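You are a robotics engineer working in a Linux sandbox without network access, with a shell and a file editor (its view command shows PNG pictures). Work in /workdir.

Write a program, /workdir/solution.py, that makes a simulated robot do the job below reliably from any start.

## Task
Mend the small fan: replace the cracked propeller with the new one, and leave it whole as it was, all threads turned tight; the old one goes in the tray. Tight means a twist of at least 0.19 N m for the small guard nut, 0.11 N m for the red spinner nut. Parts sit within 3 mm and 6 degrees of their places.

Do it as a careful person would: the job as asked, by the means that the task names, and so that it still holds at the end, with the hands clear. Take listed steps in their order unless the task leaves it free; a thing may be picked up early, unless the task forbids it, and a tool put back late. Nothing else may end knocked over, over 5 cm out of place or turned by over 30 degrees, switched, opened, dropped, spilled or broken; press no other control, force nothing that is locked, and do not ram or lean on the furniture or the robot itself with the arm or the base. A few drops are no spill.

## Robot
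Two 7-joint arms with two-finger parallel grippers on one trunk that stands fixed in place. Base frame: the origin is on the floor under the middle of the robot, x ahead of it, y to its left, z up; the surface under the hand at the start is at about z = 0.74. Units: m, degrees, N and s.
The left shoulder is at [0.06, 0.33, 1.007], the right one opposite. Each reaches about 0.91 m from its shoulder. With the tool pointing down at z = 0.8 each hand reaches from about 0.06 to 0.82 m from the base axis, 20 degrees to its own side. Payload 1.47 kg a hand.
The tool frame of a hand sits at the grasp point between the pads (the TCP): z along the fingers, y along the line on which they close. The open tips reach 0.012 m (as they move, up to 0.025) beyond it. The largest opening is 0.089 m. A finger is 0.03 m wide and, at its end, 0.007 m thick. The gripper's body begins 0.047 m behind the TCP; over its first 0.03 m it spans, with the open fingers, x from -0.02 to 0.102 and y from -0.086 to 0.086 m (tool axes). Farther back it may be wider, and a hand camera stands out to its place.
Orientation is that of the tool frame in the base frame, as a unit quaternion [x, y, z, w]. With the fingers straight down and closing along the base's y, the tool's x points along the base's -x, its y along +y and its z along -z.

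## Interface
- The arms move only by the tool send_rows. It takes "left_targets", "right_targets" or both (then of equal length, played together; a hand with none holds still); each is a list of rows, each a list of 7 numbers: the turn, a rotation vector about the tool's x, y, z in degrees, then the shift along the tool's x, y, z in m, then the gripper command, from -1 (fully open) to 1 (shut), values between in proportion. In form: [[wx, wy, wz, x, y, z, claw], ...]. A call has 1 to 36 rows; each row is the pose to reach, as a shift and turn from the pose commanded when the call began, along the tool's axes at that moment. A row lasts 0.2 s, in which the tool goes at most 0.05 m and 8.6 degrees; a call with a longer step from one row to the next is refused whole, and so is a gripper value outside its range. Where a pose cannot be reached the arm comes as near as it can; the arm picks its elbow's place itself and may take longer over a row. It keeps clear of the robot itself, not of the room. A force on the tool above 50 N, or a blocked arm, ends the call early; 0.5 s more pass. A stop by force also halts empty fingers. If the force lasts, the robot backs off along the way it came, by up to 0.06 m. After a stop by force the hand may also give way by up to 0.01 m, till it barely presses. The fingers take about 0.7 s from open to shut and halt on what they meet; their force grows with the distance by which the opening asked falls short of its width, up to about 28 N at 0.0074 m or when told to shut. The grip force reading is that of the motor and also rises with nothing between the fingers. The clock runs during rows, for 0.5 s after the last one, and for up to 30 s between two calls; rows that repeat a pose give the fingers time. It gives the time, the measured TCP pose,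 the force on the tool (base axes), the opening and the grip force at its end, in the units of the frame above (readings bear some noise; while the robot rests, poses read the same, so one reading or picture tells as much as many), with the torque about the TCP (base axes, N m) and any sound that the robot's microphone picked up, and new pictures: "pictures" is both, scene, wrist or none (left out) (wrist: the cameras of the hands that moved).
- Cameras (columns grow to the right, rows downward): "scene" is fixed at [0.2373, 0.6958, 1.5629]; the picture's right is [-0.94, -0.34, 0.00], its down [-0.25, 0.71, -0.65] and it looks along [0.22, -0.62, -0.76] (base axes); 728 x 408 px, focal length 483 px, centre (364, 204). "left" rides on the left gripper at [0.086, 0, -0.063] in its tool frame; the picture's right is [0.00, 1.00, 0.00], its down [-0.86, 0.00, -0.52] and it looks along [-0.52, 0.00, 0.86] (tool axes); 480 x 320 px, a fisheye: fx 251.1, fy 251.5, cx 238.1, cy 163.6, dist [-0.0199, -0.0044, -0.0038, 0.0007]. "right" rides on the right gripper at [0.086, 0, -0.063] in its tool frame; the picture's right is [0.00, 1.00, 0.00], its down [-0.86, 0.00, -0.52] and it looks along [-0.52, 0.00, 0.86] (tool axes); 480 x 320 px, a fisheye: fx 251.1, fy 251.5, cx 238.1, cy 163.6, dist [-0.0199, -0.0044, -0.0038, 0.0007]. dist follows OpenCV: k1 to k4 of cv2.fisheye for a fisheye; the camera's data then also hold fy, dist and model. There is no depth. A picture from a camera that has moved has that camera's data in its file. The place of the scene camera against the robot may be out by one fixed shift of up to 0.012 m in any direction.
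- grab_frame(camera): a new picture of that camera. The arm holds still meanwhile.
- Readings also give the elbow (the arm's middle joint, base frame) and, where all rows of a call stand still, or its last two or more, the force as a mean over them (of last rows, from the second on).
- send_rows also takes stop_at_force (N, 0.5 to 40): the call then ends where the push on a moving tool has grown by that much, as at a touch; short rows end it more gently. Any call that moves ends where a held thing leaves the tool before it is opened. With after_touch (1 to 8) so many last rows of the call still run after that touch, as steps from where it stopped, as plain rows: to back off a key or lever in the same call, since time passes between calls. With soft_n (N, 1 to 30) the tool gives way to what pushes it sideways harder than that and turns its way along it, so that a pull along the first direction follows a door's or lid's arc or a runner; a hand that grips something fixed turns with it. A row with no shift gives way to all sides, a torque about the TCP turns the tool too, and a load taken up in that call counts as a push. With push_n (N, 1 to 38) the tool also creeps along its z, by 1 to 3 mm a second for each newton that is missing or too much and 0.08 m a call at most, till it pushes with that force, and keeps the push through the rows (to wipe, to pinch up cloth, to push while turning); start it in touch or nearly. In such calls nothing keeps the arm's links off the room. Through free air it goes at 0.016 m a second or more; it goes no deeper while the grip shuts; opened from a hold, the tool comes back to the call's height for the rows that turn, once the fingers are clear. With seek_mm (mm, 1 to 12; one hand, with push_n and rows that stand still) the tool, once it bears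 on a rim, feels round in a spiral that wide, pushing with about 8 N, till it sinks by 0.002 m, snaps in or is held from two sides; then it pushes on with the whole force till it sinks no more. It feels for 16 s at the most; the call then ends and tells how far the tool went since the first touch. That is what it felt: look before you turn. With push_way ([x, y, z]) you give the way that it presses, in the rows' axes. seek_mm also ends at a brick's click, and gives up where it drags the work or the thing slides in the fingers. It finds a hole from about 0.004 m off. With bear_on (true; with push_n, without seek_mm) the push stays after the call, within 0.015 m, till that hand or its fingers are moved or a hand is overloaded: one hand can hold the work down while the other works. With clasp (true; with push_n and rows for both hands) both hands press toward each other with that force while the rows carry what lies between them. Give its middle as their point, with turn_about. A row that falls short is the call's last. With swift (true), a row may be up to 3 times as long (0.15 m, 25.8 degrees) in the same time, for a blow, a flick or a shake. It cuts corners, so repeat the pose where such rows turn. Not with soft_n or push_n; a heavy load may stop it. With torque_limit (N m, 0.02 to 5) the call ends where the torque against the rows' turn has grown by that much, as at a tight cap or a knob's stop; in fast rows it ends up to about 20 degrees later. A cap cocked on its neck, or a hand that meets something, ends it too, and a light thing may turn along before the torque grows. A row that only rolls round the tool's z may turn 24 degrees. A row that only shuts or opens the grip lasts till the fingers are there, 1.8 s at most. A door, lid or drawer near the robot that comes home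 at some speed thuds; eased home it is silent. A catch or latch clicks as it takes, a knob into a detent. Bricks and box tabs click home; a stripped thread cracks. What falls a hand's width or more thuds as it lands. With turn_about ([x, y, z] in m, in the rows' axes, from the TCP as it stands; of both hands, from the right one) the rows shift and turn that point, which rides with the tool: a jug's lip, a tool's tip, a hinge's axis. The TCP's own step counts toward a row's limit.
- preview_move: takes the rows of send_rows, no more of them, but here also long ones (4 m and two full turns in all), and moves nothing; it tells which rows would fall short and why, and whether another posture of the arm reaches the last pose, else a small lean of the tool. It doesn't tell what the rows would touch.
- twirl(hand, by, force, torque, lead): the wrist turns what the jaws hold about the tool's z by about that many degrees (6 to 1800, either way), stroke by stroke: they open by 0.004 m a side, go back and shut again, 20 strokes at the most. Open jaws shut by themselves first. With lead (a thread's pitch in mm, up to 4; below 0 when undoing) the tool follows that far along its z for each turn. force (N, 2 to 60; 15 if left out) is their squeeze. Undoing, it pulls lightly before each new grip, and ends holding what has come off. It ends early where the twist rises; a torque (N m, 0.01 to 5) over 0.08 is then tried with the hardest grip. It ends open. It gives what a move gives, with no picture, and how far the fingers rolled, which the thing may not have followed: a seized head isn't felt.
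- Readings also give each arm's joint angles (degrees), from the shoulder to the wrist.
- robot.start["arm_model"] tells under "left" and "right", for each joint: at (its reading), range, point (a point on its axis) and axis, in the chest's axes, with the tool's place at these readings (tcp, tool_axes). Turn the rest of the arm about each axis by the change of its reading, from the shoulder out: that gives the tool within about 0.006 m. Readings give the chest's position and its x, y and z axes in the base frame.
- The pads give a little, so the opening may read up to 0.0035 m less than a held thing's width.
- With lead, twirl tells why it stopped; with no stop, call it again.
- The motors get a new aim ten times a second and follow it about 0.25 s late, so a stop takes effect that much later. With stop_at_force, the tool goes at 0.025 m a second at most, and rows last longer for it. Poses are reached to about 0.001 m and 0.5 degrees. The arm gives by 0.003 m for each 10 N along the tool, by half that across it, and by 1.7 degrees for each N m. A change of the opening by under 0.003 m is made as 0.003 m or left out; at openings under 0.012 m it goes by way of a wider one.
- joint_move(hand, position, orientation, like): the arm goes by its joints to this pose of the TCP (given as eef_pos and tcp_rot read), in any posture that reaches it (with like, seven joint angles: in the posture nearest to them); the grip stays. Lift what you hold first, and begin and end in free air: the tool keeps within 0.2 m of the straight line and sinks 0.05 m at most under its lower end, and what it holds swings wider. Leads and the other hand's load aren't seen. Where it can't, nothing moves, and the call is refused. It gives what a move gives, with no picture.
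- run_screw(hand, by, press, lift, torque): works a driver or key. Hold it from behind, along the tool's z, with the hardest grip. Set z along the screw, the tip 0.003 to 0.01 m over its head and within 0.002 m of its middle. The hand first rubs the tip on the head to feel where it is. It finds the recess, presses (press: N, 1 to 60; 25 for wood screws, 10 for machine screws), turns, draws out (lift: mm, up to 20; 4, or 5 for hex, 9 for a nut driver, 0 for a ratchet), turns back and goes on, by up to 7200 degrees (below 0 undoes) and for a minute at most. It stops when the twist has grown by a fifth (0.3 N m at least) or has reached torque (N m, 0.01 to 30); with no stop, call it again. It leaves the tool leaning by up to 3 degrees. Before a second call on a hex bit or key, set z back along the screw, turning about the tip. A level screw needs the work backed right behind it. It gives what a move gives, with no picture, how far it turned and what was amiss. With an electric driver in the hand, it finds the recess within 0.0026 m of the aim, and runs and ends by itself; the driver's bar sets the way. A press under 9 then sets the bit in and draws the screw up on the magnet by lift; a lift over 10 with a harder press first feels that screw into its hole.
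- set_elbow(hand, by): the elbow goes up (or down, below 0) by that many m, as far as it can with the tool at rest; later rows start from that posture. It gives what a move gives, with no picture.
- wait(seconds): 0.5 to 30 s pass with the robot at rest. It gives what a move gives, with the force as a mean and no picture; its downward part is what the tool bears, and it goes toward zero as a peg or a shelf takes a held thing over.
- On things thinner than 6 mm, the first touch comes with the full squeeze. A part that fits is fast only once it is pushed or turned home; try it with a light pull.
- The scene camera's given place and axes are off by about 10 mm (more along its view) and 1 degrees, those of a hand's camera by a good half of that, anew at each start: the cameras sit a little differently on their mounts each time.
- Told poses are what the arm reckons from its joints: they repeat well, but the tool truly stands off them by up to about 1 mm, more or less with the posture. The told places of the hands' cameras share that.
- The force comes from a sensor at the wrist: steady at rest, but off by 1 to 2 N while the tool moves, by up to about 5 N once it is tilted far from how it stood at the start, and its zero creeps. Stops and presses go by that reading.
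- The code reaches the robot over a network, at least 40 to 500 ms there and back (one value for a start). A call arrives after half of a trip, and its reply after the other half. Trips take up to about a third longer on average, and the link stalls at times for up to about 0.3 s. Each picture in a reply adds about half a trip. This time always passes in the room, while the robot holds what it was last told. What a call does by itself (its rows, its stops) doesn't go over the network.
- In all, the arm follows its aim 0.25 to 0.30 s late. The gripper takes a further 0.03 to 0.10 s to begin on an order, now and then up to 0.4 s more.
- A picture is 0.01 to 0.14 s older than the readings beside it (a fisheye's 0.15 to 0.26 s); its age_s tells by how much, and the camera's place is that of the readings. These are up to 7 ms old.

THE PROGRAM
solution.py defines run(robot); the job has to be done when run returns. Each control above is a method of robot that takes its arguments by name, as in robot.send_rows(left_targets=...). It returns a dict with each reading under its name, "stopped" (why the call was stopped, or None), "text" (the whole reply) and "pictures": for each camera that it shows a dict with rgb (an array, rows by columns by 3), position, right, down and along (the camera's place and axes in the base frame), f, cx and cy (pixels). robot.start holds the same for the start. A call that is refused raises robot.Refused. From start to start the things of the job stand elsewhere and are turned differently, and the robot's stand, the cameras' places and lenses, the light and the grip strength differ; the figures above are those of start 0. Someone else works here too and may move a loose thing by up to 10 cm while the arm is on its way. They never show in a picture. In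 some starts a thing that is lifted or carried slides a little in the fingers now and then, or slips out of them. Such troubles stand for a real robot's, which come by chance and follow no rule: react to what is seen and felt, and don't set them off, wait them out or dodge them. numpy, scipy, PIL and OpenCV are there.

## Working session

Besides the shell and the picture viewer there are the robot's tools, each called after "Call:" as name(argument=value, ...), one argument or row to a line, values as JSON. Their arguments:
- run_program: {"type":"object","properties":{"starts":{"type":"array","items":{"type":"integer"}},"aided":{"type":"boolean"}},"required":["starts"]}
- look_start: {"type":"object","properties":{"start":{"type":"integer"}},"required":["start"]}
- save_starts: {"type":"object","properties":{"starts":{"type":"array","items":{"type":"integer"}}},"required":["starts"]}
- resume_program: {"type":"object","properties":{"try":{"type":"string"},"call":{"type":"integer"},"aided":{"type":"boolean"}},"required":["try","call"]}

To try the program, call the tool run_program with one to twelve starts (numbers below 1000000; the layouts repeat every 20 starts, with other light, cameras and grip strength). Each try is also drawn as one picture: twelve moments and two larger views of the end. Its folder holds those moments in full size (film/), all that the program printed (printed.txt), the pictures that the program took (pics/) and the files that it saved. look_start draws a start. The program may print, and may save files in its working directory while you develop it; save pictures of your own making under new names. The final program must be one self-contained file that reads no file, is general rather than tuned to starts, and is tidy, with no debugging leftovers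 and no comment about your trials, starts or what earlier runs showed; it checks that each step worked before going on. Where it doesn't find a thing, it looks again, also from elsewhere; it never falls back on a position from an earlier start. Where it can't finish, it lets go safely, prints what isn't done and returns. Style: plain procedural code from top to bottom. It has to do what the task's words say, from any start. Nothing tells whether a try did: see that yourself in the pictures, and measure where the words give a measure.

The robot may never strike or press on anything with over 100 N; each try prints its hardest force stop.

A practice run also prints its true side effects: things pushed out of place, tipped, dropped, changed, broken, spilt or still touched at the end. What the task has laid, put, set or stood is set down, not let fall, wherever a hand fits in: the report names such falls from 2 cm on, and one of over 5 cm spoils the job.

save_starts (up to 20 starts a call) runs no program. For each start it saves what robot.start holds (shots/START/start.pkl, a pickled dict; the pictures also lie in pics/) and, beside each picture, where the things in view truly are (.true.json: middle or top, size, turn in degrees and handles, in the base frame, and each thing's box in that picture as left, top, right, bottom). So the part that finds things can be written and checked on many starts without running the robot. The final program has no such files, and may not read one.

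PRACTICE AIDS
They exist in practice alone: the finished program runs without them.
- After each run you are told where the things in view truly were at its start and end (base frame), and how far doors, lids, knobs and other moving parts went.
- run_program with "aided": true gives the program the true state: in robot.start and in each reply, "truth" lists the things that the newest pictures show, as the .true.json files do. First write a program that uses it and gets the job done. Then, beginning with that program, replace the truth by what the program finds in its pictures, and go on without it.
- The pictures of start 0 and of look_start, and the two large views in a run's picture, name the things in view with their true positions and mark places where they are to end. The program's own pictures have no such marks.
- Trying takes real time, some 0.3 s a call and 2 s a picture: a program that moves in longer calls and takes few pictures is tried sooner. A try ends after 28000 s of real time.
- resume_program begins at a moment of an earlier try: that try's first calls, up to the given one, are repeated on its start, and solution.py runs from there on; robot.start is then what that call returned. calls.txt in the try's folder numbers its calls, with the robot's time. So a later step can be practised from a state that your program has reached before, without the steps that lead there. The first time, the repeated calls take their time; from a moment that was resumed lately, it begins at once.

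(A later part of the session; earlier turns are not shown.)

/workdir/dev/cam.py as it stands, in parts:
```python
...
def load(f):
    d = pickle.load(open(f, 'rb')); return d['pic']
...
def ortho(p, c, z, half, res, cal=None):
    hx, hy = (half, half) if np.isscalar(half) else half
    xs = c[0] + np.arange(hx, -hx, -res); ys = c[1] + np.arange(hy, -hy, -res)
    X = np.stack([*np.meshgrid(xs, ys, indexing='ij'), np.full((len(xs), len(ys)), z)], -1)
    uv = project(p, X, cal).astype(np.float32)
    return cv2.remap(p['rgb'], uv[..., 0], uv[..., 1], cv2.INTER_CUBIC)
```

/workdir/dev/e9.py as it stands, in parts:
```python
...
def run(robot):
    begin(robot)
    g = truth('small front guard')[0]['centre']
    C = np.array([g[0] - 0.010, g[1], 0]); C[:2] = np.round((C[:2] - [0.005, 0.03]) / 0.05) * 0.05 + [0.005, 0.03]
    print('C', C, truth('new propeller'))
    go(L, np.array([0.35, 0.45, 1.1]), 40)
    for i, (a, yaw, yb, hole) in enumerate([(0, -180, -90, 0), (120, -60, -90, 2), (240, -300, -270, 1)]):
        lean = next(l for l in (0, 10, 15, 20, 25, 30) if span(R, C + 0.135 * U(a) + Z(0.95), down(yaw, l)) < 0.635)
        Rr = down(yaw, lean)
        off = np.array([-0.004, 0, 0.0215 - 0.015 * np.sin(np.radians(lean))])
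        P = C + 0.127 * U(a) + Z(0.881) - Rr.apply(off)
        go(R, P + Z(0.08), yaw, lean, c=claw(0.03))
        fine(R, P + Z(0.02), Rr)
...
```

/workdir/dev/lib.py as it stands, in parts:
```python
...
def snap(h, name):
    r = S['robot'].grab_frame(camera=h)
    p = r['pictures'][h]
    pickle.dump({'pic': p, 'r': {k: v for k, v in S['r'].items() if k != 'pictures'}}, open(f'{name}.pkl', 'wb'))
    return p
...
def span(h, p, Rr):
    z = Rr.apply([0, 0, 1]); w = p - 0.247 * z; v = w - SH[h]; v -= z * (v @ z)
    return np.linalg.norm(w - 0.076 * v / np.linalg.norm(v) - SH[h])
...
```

```bash
cd /workdir
cat > dev/m2.py <<'EOF'
import sys; sys.path.insert(0,'dev')
from cam import *
import json
ims=[]
for s,cam in [(0,'left'),(0,'right'),(7,'scene'),(5,'scene')]:
    d=pickle.load(open(f'shots/{s}/start.pkl','rb'))
    C={0:(.455,-.07),7:(.605,.03),5:(.555,.03)}[s]
    im=np.ascontiguousarray(ortho(d['pictures'][cam],(C[0]+.05,C[1]+.1),.74,(.4,.8),.002)[...,::-1])
    for k in range(-8,10):
        v=int((.9-k*.1)/.002); cv2.line(im,(v,0),(v,8),(0,255,255),1); cv2.putText(im,'%.1f'%(k*.1),(v-12,20),0,.35,(0,255,255))
        u=int((.45-k*.1)/.002); cv2.line(im,(0,u),(8,u),(0,255,255),1); cv2.putText(im,'%.1f'%(k*.1),(10,u+4),0,.35,(0,255,255))
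        for j in range(-4,5): cv2.circle(im,(v,int((.45-j*.1)/.002)),1,(255,255,0),-1)
    ims.append(im)
cv2.imwrite('v/a.png',np.vstack([np.hstack(ims[:2]),np.hstack(ims[2:])]))
for s in range(20):
    th={}
    for c in ['scene','left','right']:
        for t in json.load(open(f'shots/{s}/pics/000_{c}.true.json'))['things']: th[t['name']]=t
    C=np.array(th['small front guard']['centre'][:2])-[.01,0]
    t=th['new propeller']; H=np.array(t['centre'][:2])-.01*np.array([np.cos(np.radians(t['yaw'])),np.sin(np.radians(t['yaw']))])
    print(s,C.round(3),(H-C).round(2),(np.array(th['guard scrap']['top'][:2])-C).round(2),th['guard scrap']['yaw'])
EOF
python3 dev/m2.py
```

```text
0 [ 0.455 -0.07 ] [-0.05  0.33] [ 0.   -0.29] -109.0
1 [0.505 0.03 ] [0.04 0.26] [ 0.17 -0.27] -95.0
2 [0.555 0.08 ] [-0.01  0.28] [ 0.08 -0.22] -97.0
3 [0.455 0.03 ] [-0.03  0.28] [ 0.16 -0.31] -88.0
4 [ 0.555 -0.07 ] [0.01 0.28] [ 0.17 -0.33] -96.0
5 [0.555 0.03 ] [0.03 0.38] [ 0.05 -0.28] -93.0
6 [ 0.505 -0.02 ] [-0.    0.32] [-0.02 -0.38] -124.0
7 [0.605 0.03 ] [-0.08  0.3 ] [ 0.06 -0.35] -116.0
8 [0.555 0.03 ] [-0.07  0.25] [ 0.13 -0.27] -85.0
9 [ 0.455 -0.07 ] [-0.07  0.35] [ 0.07 -0.27] -58.0
10 [0.455 0.03 ] [-0.01  0.36] [ 0.01 -0.22] -91.0
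11 [0.555 0.08 ] [-0.07  0.3 ] [ 0.12 -0.35] -89.0
12 [ 0.555 -0.02 ] [-0.    0.33] [ 0.05 -0.25] -62.0
13 [ 0.505 -0.02 ] [-0.03  0.42] [ 0.16 -0.28] -94.0
14 [ 0.455 -0.12 ] [-0.01  0.26] [ 0.02 -0.38] -72.0
15 [0.605 0.03 ] [0.08 0.2 ] [-0.03 -0.31] -105.0
16 [0.505 0.03 ] [-0.03  0.22] [ 0.06 -0.3 ] -74.0
17 [0.505 0.03 ] [-0.03  0.29] [ 0.13 -0.33] -61.0
18 [ 0.455 -0.02 ] [-0.01  0.26] [ 0.14 -0.2 ] -88.0
19 [ 0.505 -0.02 ] [-0.09  0.32] [ 0.02 -0.31] -92.0
```

View /workdir/v/a.png

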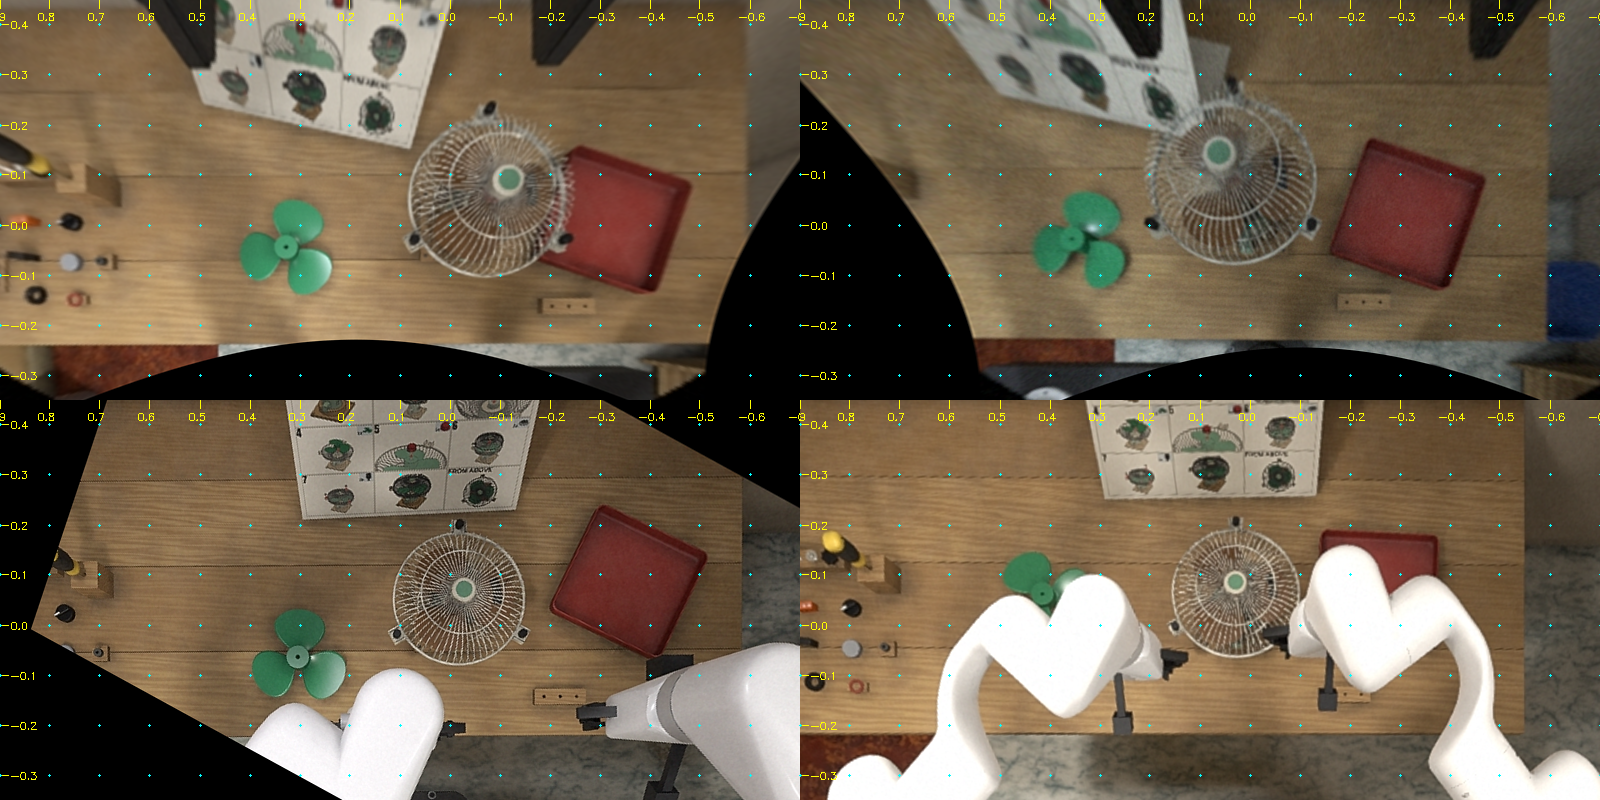

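```bash
cd /workdir; ls; cat dev/lib.py; cat dev/cam.py; cat dev/mk.sh
```

```text
dev
pics
runs
shots
solution.py
start0
v
import numpy as np, cv2, pickle
from scipy.spatial.transform import Rotation as Rot
S = {}
def note(r):
    S['r'] = r
    extra = [l[:200] for l in r['text'].split('\n') if not l.startswith(('time', 'left_', 'right_', 'chest', 'left joints', 'right joints', 'stops so far'))]
    if extra: print('    ', r.get('time'), [e.replace('the force on the tool changed by as much as was asked; the commanded pose now lies on the row\'s line, as far along as the tool got', 'touch') for e in extra])
    return r
def pose(h):
    r = S['r']
    return np.array(r[h + '_eef_pos'], float), Rot.from_quat(r[h + '_tcp_rot'])
def down(yaw=0, lean=0):
    return Rot.from_euler('z', yaw, degrees=True) * Rot.from_quat([0, 1, 0, 0]) * Rot.from_euler('y', lean, degrees=True)
def claw(w):
    return float(np.clip(1 - 2 * w / 0.089, -1, 1))
CL = {'left': -1.0, 'right': -1.0}
def send(h, rows, **k):
    return note(S['robot'].send_rows(**{h + '_targets': [[float(v) for v in r] for r in rows]}, **k))
def move(h, p, R=None, step=0.04, turn=8.0, hold=0, c=None, **k):
    if c is not None: CL[h] = c
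    p0, R0 = pose(h)
    R = R0 if R is None else R
    d = R0.inv().apply(np.array(p, float) - p0)
    w = (R0.inv() * R).as_rotvec(degrees=True)
    n = int(max(1, np.ceil(np.linalg.norm(d) / step), np.ceil(np.linalg.norm(w) / turn)))
    if n + hold > 36:
        f = 30 / n
        move(h, p0 + (np.array(p) - p0) * f, R0 * Rot.from_rotvec(w * f, degrees=True), step, turn)
        return move(h, p, R, step, turn, hold, **k)
    rows = [[*(w * (i + 1) / n), *(d * (i + 1) / n), CL[h]] for i in range(n)]
    rows += [rows[-1]] * hold
    return send(h, rows, **k)
def grip(h, c, n=1, **k):
    CL[h] = c
    return send(h, [[0, 0, 0, 0, 0, 0, c]] * n, **k)
def snap(h, name):
    r = S['robot'].grab_frame(camera=h)
    p = r['pictures'][h]
    pickle.dump({'pic': p, 'r': {k: v for k, v in S['r'].items() if k != 'pictures'}}, open(f'{name}.pkl', 'wb'))
    return p
def show(tag, h):
    r = S['r']
    print(tag, 't', r['time'], 'pos', r[h + '_eef_pos'], 'ypr', (pose(h)[1] * Rot.from_quat([0, 1, 0, 0])).as_euler('ZYX', degrees=True).round(1).tolist(), 'F', r[h + '_wrist_force'], 'T', r[h + '_torque'], 'open', r[h + '_opening'], 'gf', r[h + '_gripper_force'], 'J7', r[h + '_joint angles'][6])
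    extra = [l for l in r['text'].split('\n') if not l.startswith(('time', 'left_', 'right_', 'chest', 'left joints', 'right joints', 'stops so far'))]
def truth(name):
    return [t for t in S['r'].get('truth', []) if t['name'] == name]
def begin(robot):
    S['robot'] = robot
    note(robot.start)
def tr(cam, *names):
    r = S['robot'].grab_frame(camera=cam)
    out = []
    for t in r['truth']:
        if any(n in t['name'] for n in names):
            print('      T', t['name'], t.get('centre'), t['yaw'], t.get('tilt'), t.get('foot_top_z')); out.append(t)
    return out
def fine(h, p, R, tol=0.0004):
    move(h, p, R, hold=1)
    for _ in range(3):
        if np.linalg.norm(pose(h)[0] - p) < tol: break
        move(h, p, R, hold=1)
def U(a):
    return np.array([np.cos(np.radians(a)), np.sin(np.radians(a)), 0])
def Z(z):
    return np.array([0, 0, z])
L, R = 'left', 'right'

SH = {'left': np.array([0.06, 0.33, 1.007]), 'right': np.array([0.06, -0.33, 1.007])}
def span(h, p, Rr):
    z = Rr.apply([0, 0, 1]); w = p - 0.247 * z; v = w - SH[h]; v -= z * (v @ z)
    return np.linalg.norm(w - 0.076 * v / np.linalg.norm(v) - SH[h])
def unwrap(h, p, yaw):
    psi = np.degrees(np.arctan2(p[1] - SH[h][1], p[0] - SH[h][0]))
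    return psi + (yaw - psi) % 360 if h == 'left' else psi - (psi - yaw) % 360
YAW = {'left': 0.0, 'right': 0.0}
def go(h, p, yaw, lean=0, hold=1, **k):
    if 'c' in k: CL[h] = k.pop('c')
    p0, R0 = pose(h)
    y0, l0, _ = (R0 * Rot.from_quat([0, 1, 0, 0])).as_euler('ZYX', degrees=True)
    y0 += 360 * round((YAW[h] - y0) / 360)
    n = int(max(1, np.ceil(np.linalg.norm(p - p0) / 0.04), np.ceil(np.hypot(yaw - y0, lean - l0) / 8)))
    way = [(p0 + (p - p0) * t, down(y0 + (yaw - y0) * t, l0 + (lean - l0) * t), y0 + (yaw - y0) * t) for t in np.arange(1, n + 1) / n]
    way += [way[-1]] * hold
    for i in range(0, len(way), 20):
        p0, R0 = pose(h)
        send(h, [[*(R0.inv() * r).as_rotvec(degrees=True), *R0.inv().apply(q - p0), CL[h]] for q, r, _ in way[i:i + 20]], **k)
        if S['r']['stopped']:
            y1 = (pose(h)[1] * Rot.from_quat([0, 1, 0, 0])).as_euler('ZYX', degrees=True)[0]
            ym = way[i:i + 20][len(way[i:i + 20]) // 2][2]
            YAW[h] = y1 + 360 * round((ym - y1) / 360)
            return False
    YAW[h] = yaw
    return True
import numpy as np, cv2, pickle
from scipy.spatial.transform import Rotation as Rot
from scipy.optimize import least_squares
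def load(f):
    d = pickle.load(open(f, 'rb')); return d['pic']
def axes(p, cal=None):
    A = np.array([p['right'], p['down'], p['along']], float).T
    u, _, vt = np.linalg.svd(A); A = u @ vt
    o = np.array(p['position'], float)
    if cal is not None:
        o = o + A @ cal[:3]; A = A @ Rot.from_rotvec(cal[3:6]).as_matrix()
    return o, A
def project(p, X, cal=None):
    o, A = axes(p, cal)
    q = (np.asarray(X, float) - o) @ A
    if 'dist' not in p:
        return np.stack([p['cx'] + p['f'] * q[..., 0] / q[..., 2], p['cy'] + p['f'] * q[..., 1] / q[..., 2]], -1)
    r = np.hypot(q[..., 0], q[..., 1]) + 1e-12
    t = np.arctan2(r, q[..., 2]); k = p['dist']; t2 = t * t
    s = t * (1 + t2 * (k[0] + t2 * (k[1] + t2 * (k[2] + t2 * k[3])))) / r
    return np.stack([p['cx'] + p['f'] * q[..., 0] * s, p['cy'] + p['fy'] * q[..., 1] * s], -1)
def rays(p, uv, cal=None):
    o, A = axes(p, cal); uv = np.asarray(uv, float)
    x = (uv[..., 0] - p['cx']) / p['f']; y = (uv[..., 1] - p['cy']) / p.get('fy', p['f'])
    if 'dist' not in p:
        d = np.stack([x, y, np.ones_like(x)], -1); d /= np.linalg.norm(d, axis=-1, keepdims=True)
    else:
        td = np.hypot(x, y) + 1e-12; t = td.copy(); k = p['dist']
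        for _ in range(8):
            t2 = t * t; t = td / (1 + t2 * (k[0] + t2 * (k[1] + t2 * (k[2] + t2 * k[3]))))
        d = np.stack([x / td * np.sin(t), y / td * np.sin(t), np.cos(t)], -1)
    return o, d @ A.T
def onplane(p, uv, z, cal=None):
    o, d = rays(p, uv, cal)
    return o + d * ((z - o[2]) / d[..., 2:3])
def ortho(p, c, z, half, res, cal=None):
    hx, hy = (half, half) if np.isscalar(half) else half
    xs = c[0] + np.arange(hx, -hx, -res); ys = c[1] + np.arange(hy, -hy, -res)
    X = np.stack([*np.meshgrid(xs, ys, indexing='ij'), np.full((len(xs), len(ys)), z)], -1)
    uv = project(p, X, cal).astype(np.float32)
    return cv2.remap(p['rgb'], uv[..., 0], uv[..., 1], cv2.INTER_CUBIC)
#!/bin/bash
cat /workdir/dev/lib.py /workdir/dev/$1.py > /workdir/solution.py
```

```bash
cd /workdir; cat dev/m1.py; cat dev/e9.py; cat dev/sheet.py; ls runs runs/*|head -150
```

```text
import sys; sys.path.insert(0,'dev')
from cam import *
P={n:load(f'runs/002_start0/{n}.pkl') for n in 'f0 f1 f2 f3 f4 k0 k1'.split()}
def refine(p,uv,r):
    g=p['rgb'].astype(float).mean(2); uv=np.array(uv,float)
    for _ in range(3):
        y,x=np.mgrid[0:320,0:480]; m=np.hypot(x-uv[0],y-uv[1])<r
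        w=np.clip(np.percentile(g[m],70)*0.85-g,0,None)*m
        uv=np.array([(w*x).sum(),(w*y).sum()])/w.sum()
    return uv
obs=[('f2','h0',(217,710-640),5),('f2','h1',(268,701-640),5),('f2','h2',(324,693-640),5),('f3','h2',(1541-960,674-640),7),('f4','h1',(549,1333-1280),7),('f4','h2',(583,1400-1280),7),
('k0','h0',(1357-960,1519-1280),6),('k0','h1',(1417-960,1519-1280),6),('k0','h2',(1476-960,1519-1280),6),('k1','h0',(1305-960,1034-640),9),('k1','h1',(1407-960,1035-640),9),('k1','h2',(1511-960,1035-640),9),
('f0','g',(466,292),0),('f1','g',(1420-960,460),0),('f2','s0',(555,867-640),4),('f3','s0',(1474-960,969-640),4),('f4','s0',(508,1686-1280),4),('k0','s0',(1645-960,1658-1280),3)]
O=[(n,k,refine(P[n],np.array(uv)/2-0.25,r) if r else np.array(uv)/2-0.25) for n,k,uv,r in obs]
names=['h0','h1','h2','g','s0']
x0=np.r_[np.zeros(6),[.27,-.31,.76,.27,-.28,.76,.27,-.25,.76,.455,-.07,.93,.4,-.13,.75]]
def res(x):
    return np.r_[np.concatenate([project(P[n],x[6+3*names.index(k):][:3],x[:6])-uv for n,k,uv in O]),x[:3]/0.02,x[3:6]/0.03]
s=least_squares(res,x0)
print(s.x[:3]*1000,np.degrees(s.x[3:6])); print(s.x[6:].reshape(-1,3).round(4)); print(s.fun.round(1))
cal=s.x[:6]
cv2.imwrite('v/a.png',np.hstack([ortho(P['f0'],(.455,-.07),.874,.15,.0005,cal),ortho(P['f2'],(.392,-.18),.877,.03,.0001,cal),ortho(P['f3'],(.392,-.18),.877,.03,.0001,cal)])[...,::-1])
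def inhand(h, name, tag):
    r = S['robot'].grab_frame(camera=h)
    p, Rr = pose(h)
    ts = [t for t in r['truth'] if name in t['name']]
    if not ts: print('  ', tag, name, 'not in view'); return
    t = min(ts, key=lambda t: np.linalg.norm(np.array(t['centre']) - p))
    print('  ', tag, name, 't', S['r']['time'], 'in tool mm', (Rr.inv().apply(np.array(t['centre']) - p) * 1000).round(1), 'relyaw', round((t['yaw'] - YAW[h]) % 360), 'tilt', t['tilt'], 'open', S['r'][h + '_opening'], 'gf', S['r'][h + '_gripper_force'])
def run(robot):
    begin(robot)
    g = truth('small front guard')[0]['centre']
    C = np.array([g[0] - 0.010, g[1], 0]); C[:2] = np.round((C[:2] - [0.005, 0.03]) / 0.05) * 0.05 + [0.005, 0.03]
    print('C', C, truth('new propeller'))
    go(L, np.array([0.35, 0.45, 1.1]), 40)
    for i, (a, yaw, yb, hole) in enumerate([(0, -180, -90, 0), (120, -60, -90, 2), (240, -300, -270, 1)]):
        lean = next(l for l in (0, 10, 15, 20, 25, 30) if span(R, C + 0.135 * U(a) + Z(0.95), down(yaw, l)) < 0.635)
        Rr = down(yaw, lean)
        off = np.array([-0.004, 0, 0.0215 - 0.015 * np.sin(np.radians(lean))])
        P = C + 0.127 * U(a) + Z(0.881) - Rr.apply(off)
        go(R, P + Z(0.08), yaw, lean, c=claw(0.03))
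        fine(R, P + Z(0.02), Rr)
        move(R, P, Rr, step=0.004, stop_at_force=4)
        grip(R, 1); show('grip lean %d' % lean, R)
        p0 = pose(R)[0]
        move(R, p0 + Z(0.025), Rr, step=0.003); inhand(R, 'black', 'pulled')
        Rb = down(yb, lean)
        H = C + [-0.16, -0.215 + 0.032 * (hole - 1), 0.763] - Rb.apply(off)
        ok = go(R, P + Z(0.075), yaw, lean) and go(R, H * [1, 1, 0] + Z(0.98), yb, lean) and go(R, H + Z(0.02), yb, lean)
        inhand(R, 'black', 'carried')
        if not ok or S['r']['right_opening'] < 0.01:
            go(R, pose(R)[0] * [1, 1, 0] + Z(1.05), YAW[R]); tr(R, 'black'); continue
        fine(R, H + Z(0.02), Rb)
        move(R, H + Z(-0.002), Rb, step=0.003, stop_at_force=5); print('   short by', round((pose(R)[0] - H)[2] * 1000, 1))
        grip(R, claw(0.03))
        go(R, H * [1, 1, 0] + Z(0.99), yb, lean)
    tr(R, 'black')
    go(R, np.array([0.3, -0.45, 1.1]), -60, c=-1)
    go(L, C + Z(1.03), 90, c=claw(0.048)); fine(L, C + Z(0.955), down(90))
    move(L, C + Z(0.9415), down(90), step=0.004, stop_at_force=3); grip(L, 1)
    move(L, C + Z(0.955), down(90), step=0.004); inhand(L, 'front', 'lifted')
    ok = go(L, C + Z(1.01), 90) and go(L, C + [-0.12, 0.4, 1.01], 90); inhand(L, 'front', 'carried')
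    ok = ok and go(L, C + Z(1.01), 90) and go(L, C + Z(0.955), 90); inhand(L, 'front', 'back')
    if ok:
        fine(L, C + Z(0.955), down(90)); move(L, C + Z(0.94), down(90), step=0.003, stop_at_force=3)
    grip(L, claw(0.055)); go(L, pose(L)[0] * [1, 1, 0] + Z(1.03), 90); tr(L, 'front')
    go(L, C + [-0.05, 0.3, 1.03], 90)
    for z in (0.95, 0.83):
        t = tr(L, 'new prop')[0]
        Hb = np.array([*t['centre'][:2], 0]) - 0.010 * U(t['yaw'])
        yaw = 60 + (t['yaw'] - 60) % 60
        go(L, Hb + Z(z), yaw)
    t2 = tr(L, 'new prop')[0]
    if np.linalg.norm(np.array(t2['centre']) - t['centre']) < 0.003:
        move(L, Hb + Z(0.7865), down(yaw), step=0.004, stop_at_force=3); grip(L, 1)
        away = (Hb - C) / np.linalg.norm(Hb - C) * 0.03
        go(L, Hb + Z(0.80), yaw); inhand(L, 'new prop', 'lifted')
        ok = go(L, Hb + away + Z(0.81), yaw) and go(L, Hb + away + Z(1.0), yaw) and go(L, C + Z(1.0), 90); inhand(L, 'new prop', 'carried')
        ok = ok and go(L, Hb + away + Z(1.0), yaw) and go(L, Hb + away + Z(0.80), yaw); inhand(L, 'new prop', 'back')
        if ok: move(L, Hb + away + Z(0.78), down(yaw), step=0.004, stop_at_force=3)
        grip(L, claw(0.055)); go(L, pose(L)[0] * [1, 1, 0] + Z(1.03), 90); tr(L, 'new prop')
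import sys,pickle,cv2,numpy as np
out,scale,n=sys.argv[1],float(sys.argv[2]),int(sys.argv[3])
ims=[]
for f in sys.argv[4:]:
    im=pickle.load(open(f,'rb'))['pic']['rgb'][...,::-1] if f.endswith('pkl') else cv2.imread(f)
    im=cv2.resize(im,None,fx=scale,fy=scale,interpolation=cv2.INTER_CUBIC)
    cv2.putText(im,f.split('/')[-1][:-4],(10,25),0,0.7,(0,255,255),2)
    ims.append(im)
H=max(i.shape[0] for i in ims);W=max(i.shape[1] for i in ims)
ims=[cv2.copyMakeBorder(i,0,H-i.shape[0],0,W-i.shape[1],0) for i in ims]
while len(ims)%n: ims.append(ims[0]*0)
cv2.imwrite(out,np.vstack([np.hstack(ims[i:i+n]) for i in range(0,len(ims),n)]))
runs:
002_start0
003_start0
004_start0
005_start0
006_start0
007_start0
008_start0
009_start0
010_start1
010_start2
010_start3
010_start4
010_start5
010_start6
010_start7
010_start8

runs/002_start0:
b0.pkl
b1.pkl
b2.pkl
b3.pkl
calls.txt
f0.pkl
f1.pkl
f2.pkl
f3.pkl
f4.pkl
film
film.png
k0.pkl
k1.pkl
p0.pkl
p1.pkl
p2.pkl
pics
printed.txt
solution.py

runs/003_start0:
a0.pkl
a1.pkl
a2.pkl
calls.txt
film
film.png
g0.pkl
g1.pkl
g2.pkl
gu0.pkl
h0.pkl
h1.pkl
h2.pkl
i0.pkl
i1.pkl
i2.pkl
j0.pkl
j1.pkl
j2.pkl
pics
printed.txt
side.pkl
solution.py
u0.pkl
u1.pkl
u2.pkl

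runs/004_start0:
calls.txt
film
film.png
pics
printed.txt
solution.py

runs/005_start0:
calls.txt
film
film.png
g0.pkl
g1.pkl
g2.pkl
n0.pkl
n1.pkl
n2.pkl
pics
printed.txt
solution.py

runs/006_start0:
calls.txt
film
film.png
nut_up.pkl
pics
printed.txt
solution.py
t0.pkl
t1.pkl
t2.pkl

runs/007_start0:
a0.pkl
a1.pkl
a2.pkl
a3.pkl
a4.pkl
a5.pkl
a6.pkl
a7.pkl
a8.pkl
a9.pkl
calls.txt
film
film.png
pics
printed.txt
solution.py

runs/008_start0:
a0.pkl
a1.pkl
a2.pkl
a3.pkl
a4.pkl
a5.pkl
a6.pkl
calls.txt
film
film.png
pics
printed.txt
solution.py

runs/009_start0:
a0.pkl
a1.pkl
calls.txt
film
film.png
pics
printed.txt
solution.py

runs/010_start1:
calls.txt
film
film.png
pics
```

```bash
cd /workdir; python dev/sheet.py v/a.png 1.3 3 runs/002_start0/{f0,f1,f2,f3,f4,k0,k1,p0,p1}.pkl; cat start0/pics/000_scene.true.json 2>/dev/null | head -c 3000; ls start0/pics shots/1 shots/1/pics
```

```text
shots/1:
pics
start.pkl

shots/1/pics:
000_left.json
000_left.png
000_left.true.json
000_right.json
000_right.png
000_right.true.json
000_scene.json
000_scene.png
000_scene.true.json

start0/pics:
000_left.json
000_left.png
000_right.json
000_right.png
000_scene.json
000_scene.png
```

View /workdir/v/a.png

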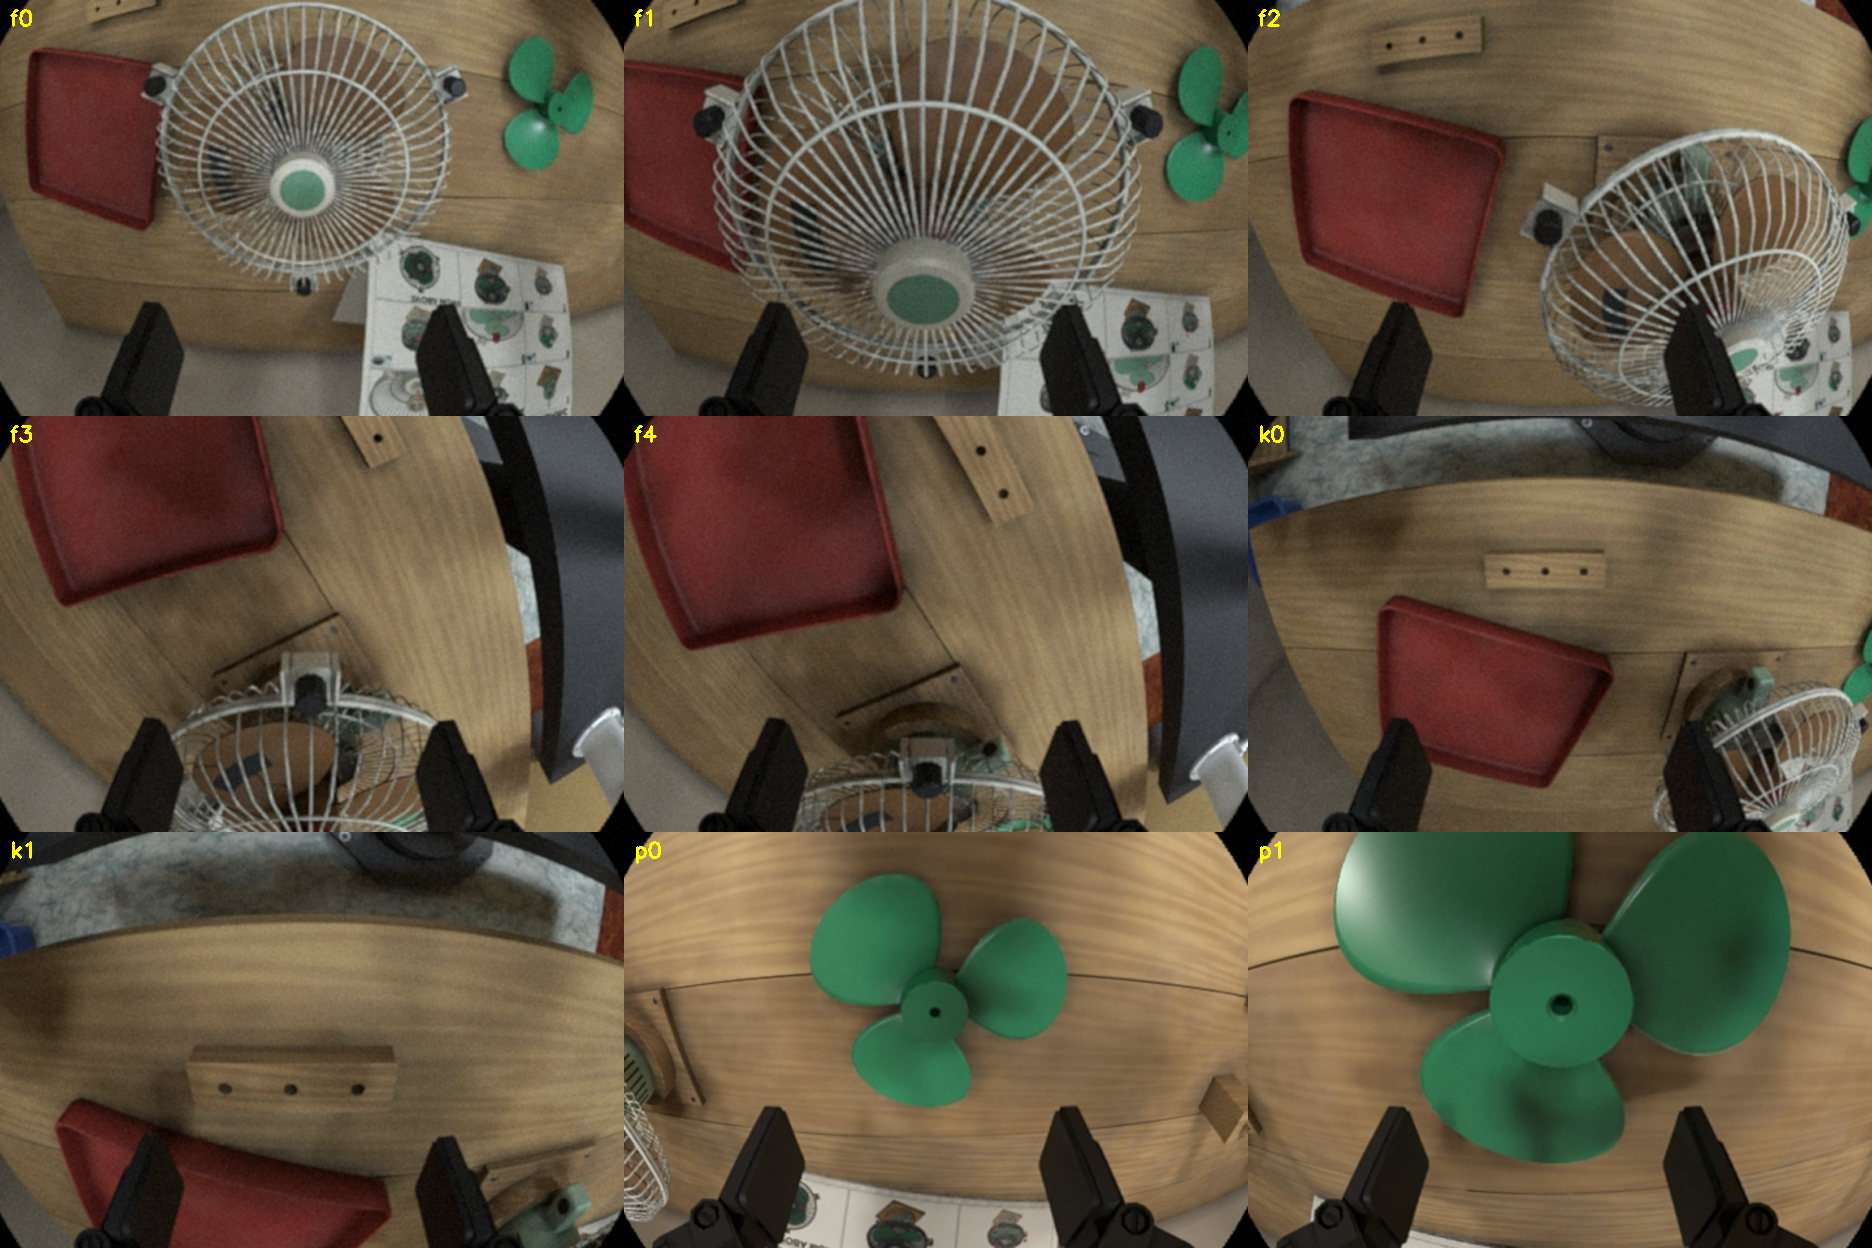

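View /workdir/start0/pics/000_scene.png

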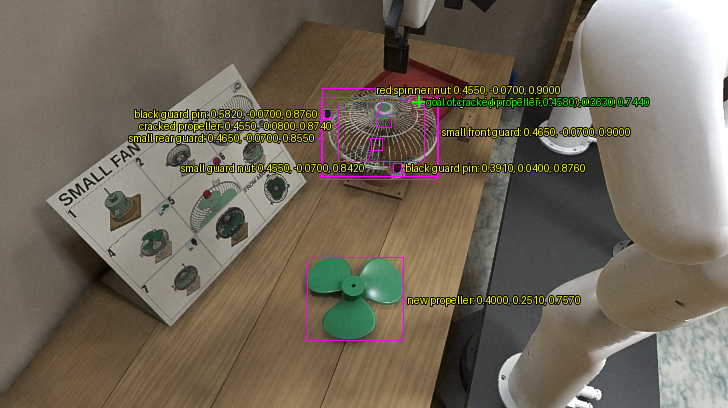

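```bash
cd /workdir; python dev/sheet.py v/a.png 1.3 3 runs/007_start0/a{0,1,2,3,4,5,6,7,8}.pkl;  python dev/sheet.py v/b.png 1.3 3 runs/003_start0/{a0,g0,u0,h0,i0,j0}.pkl runs/005_start0/{g0,n0,n1}.pkl; python - <<'E'
import cv2,pickle
ims=[cv2.rotate(pickle.load(open(f'runs/002_start0/b{i}.pkl','rb'))['pic']['rgb'][...,::-1],cv2.ROTATE_180) for i in range(4)]
import numpy as np
cv2.imwrite('v/c.png',cv2.resize(np.vstack([np.hstack(ims[:2]),np.hstack(ims[2:])]),None,fx=1.6,fy=1.6,interpolation=cv2.INTER_CUBIC))
E
```

```text
(no output)
```

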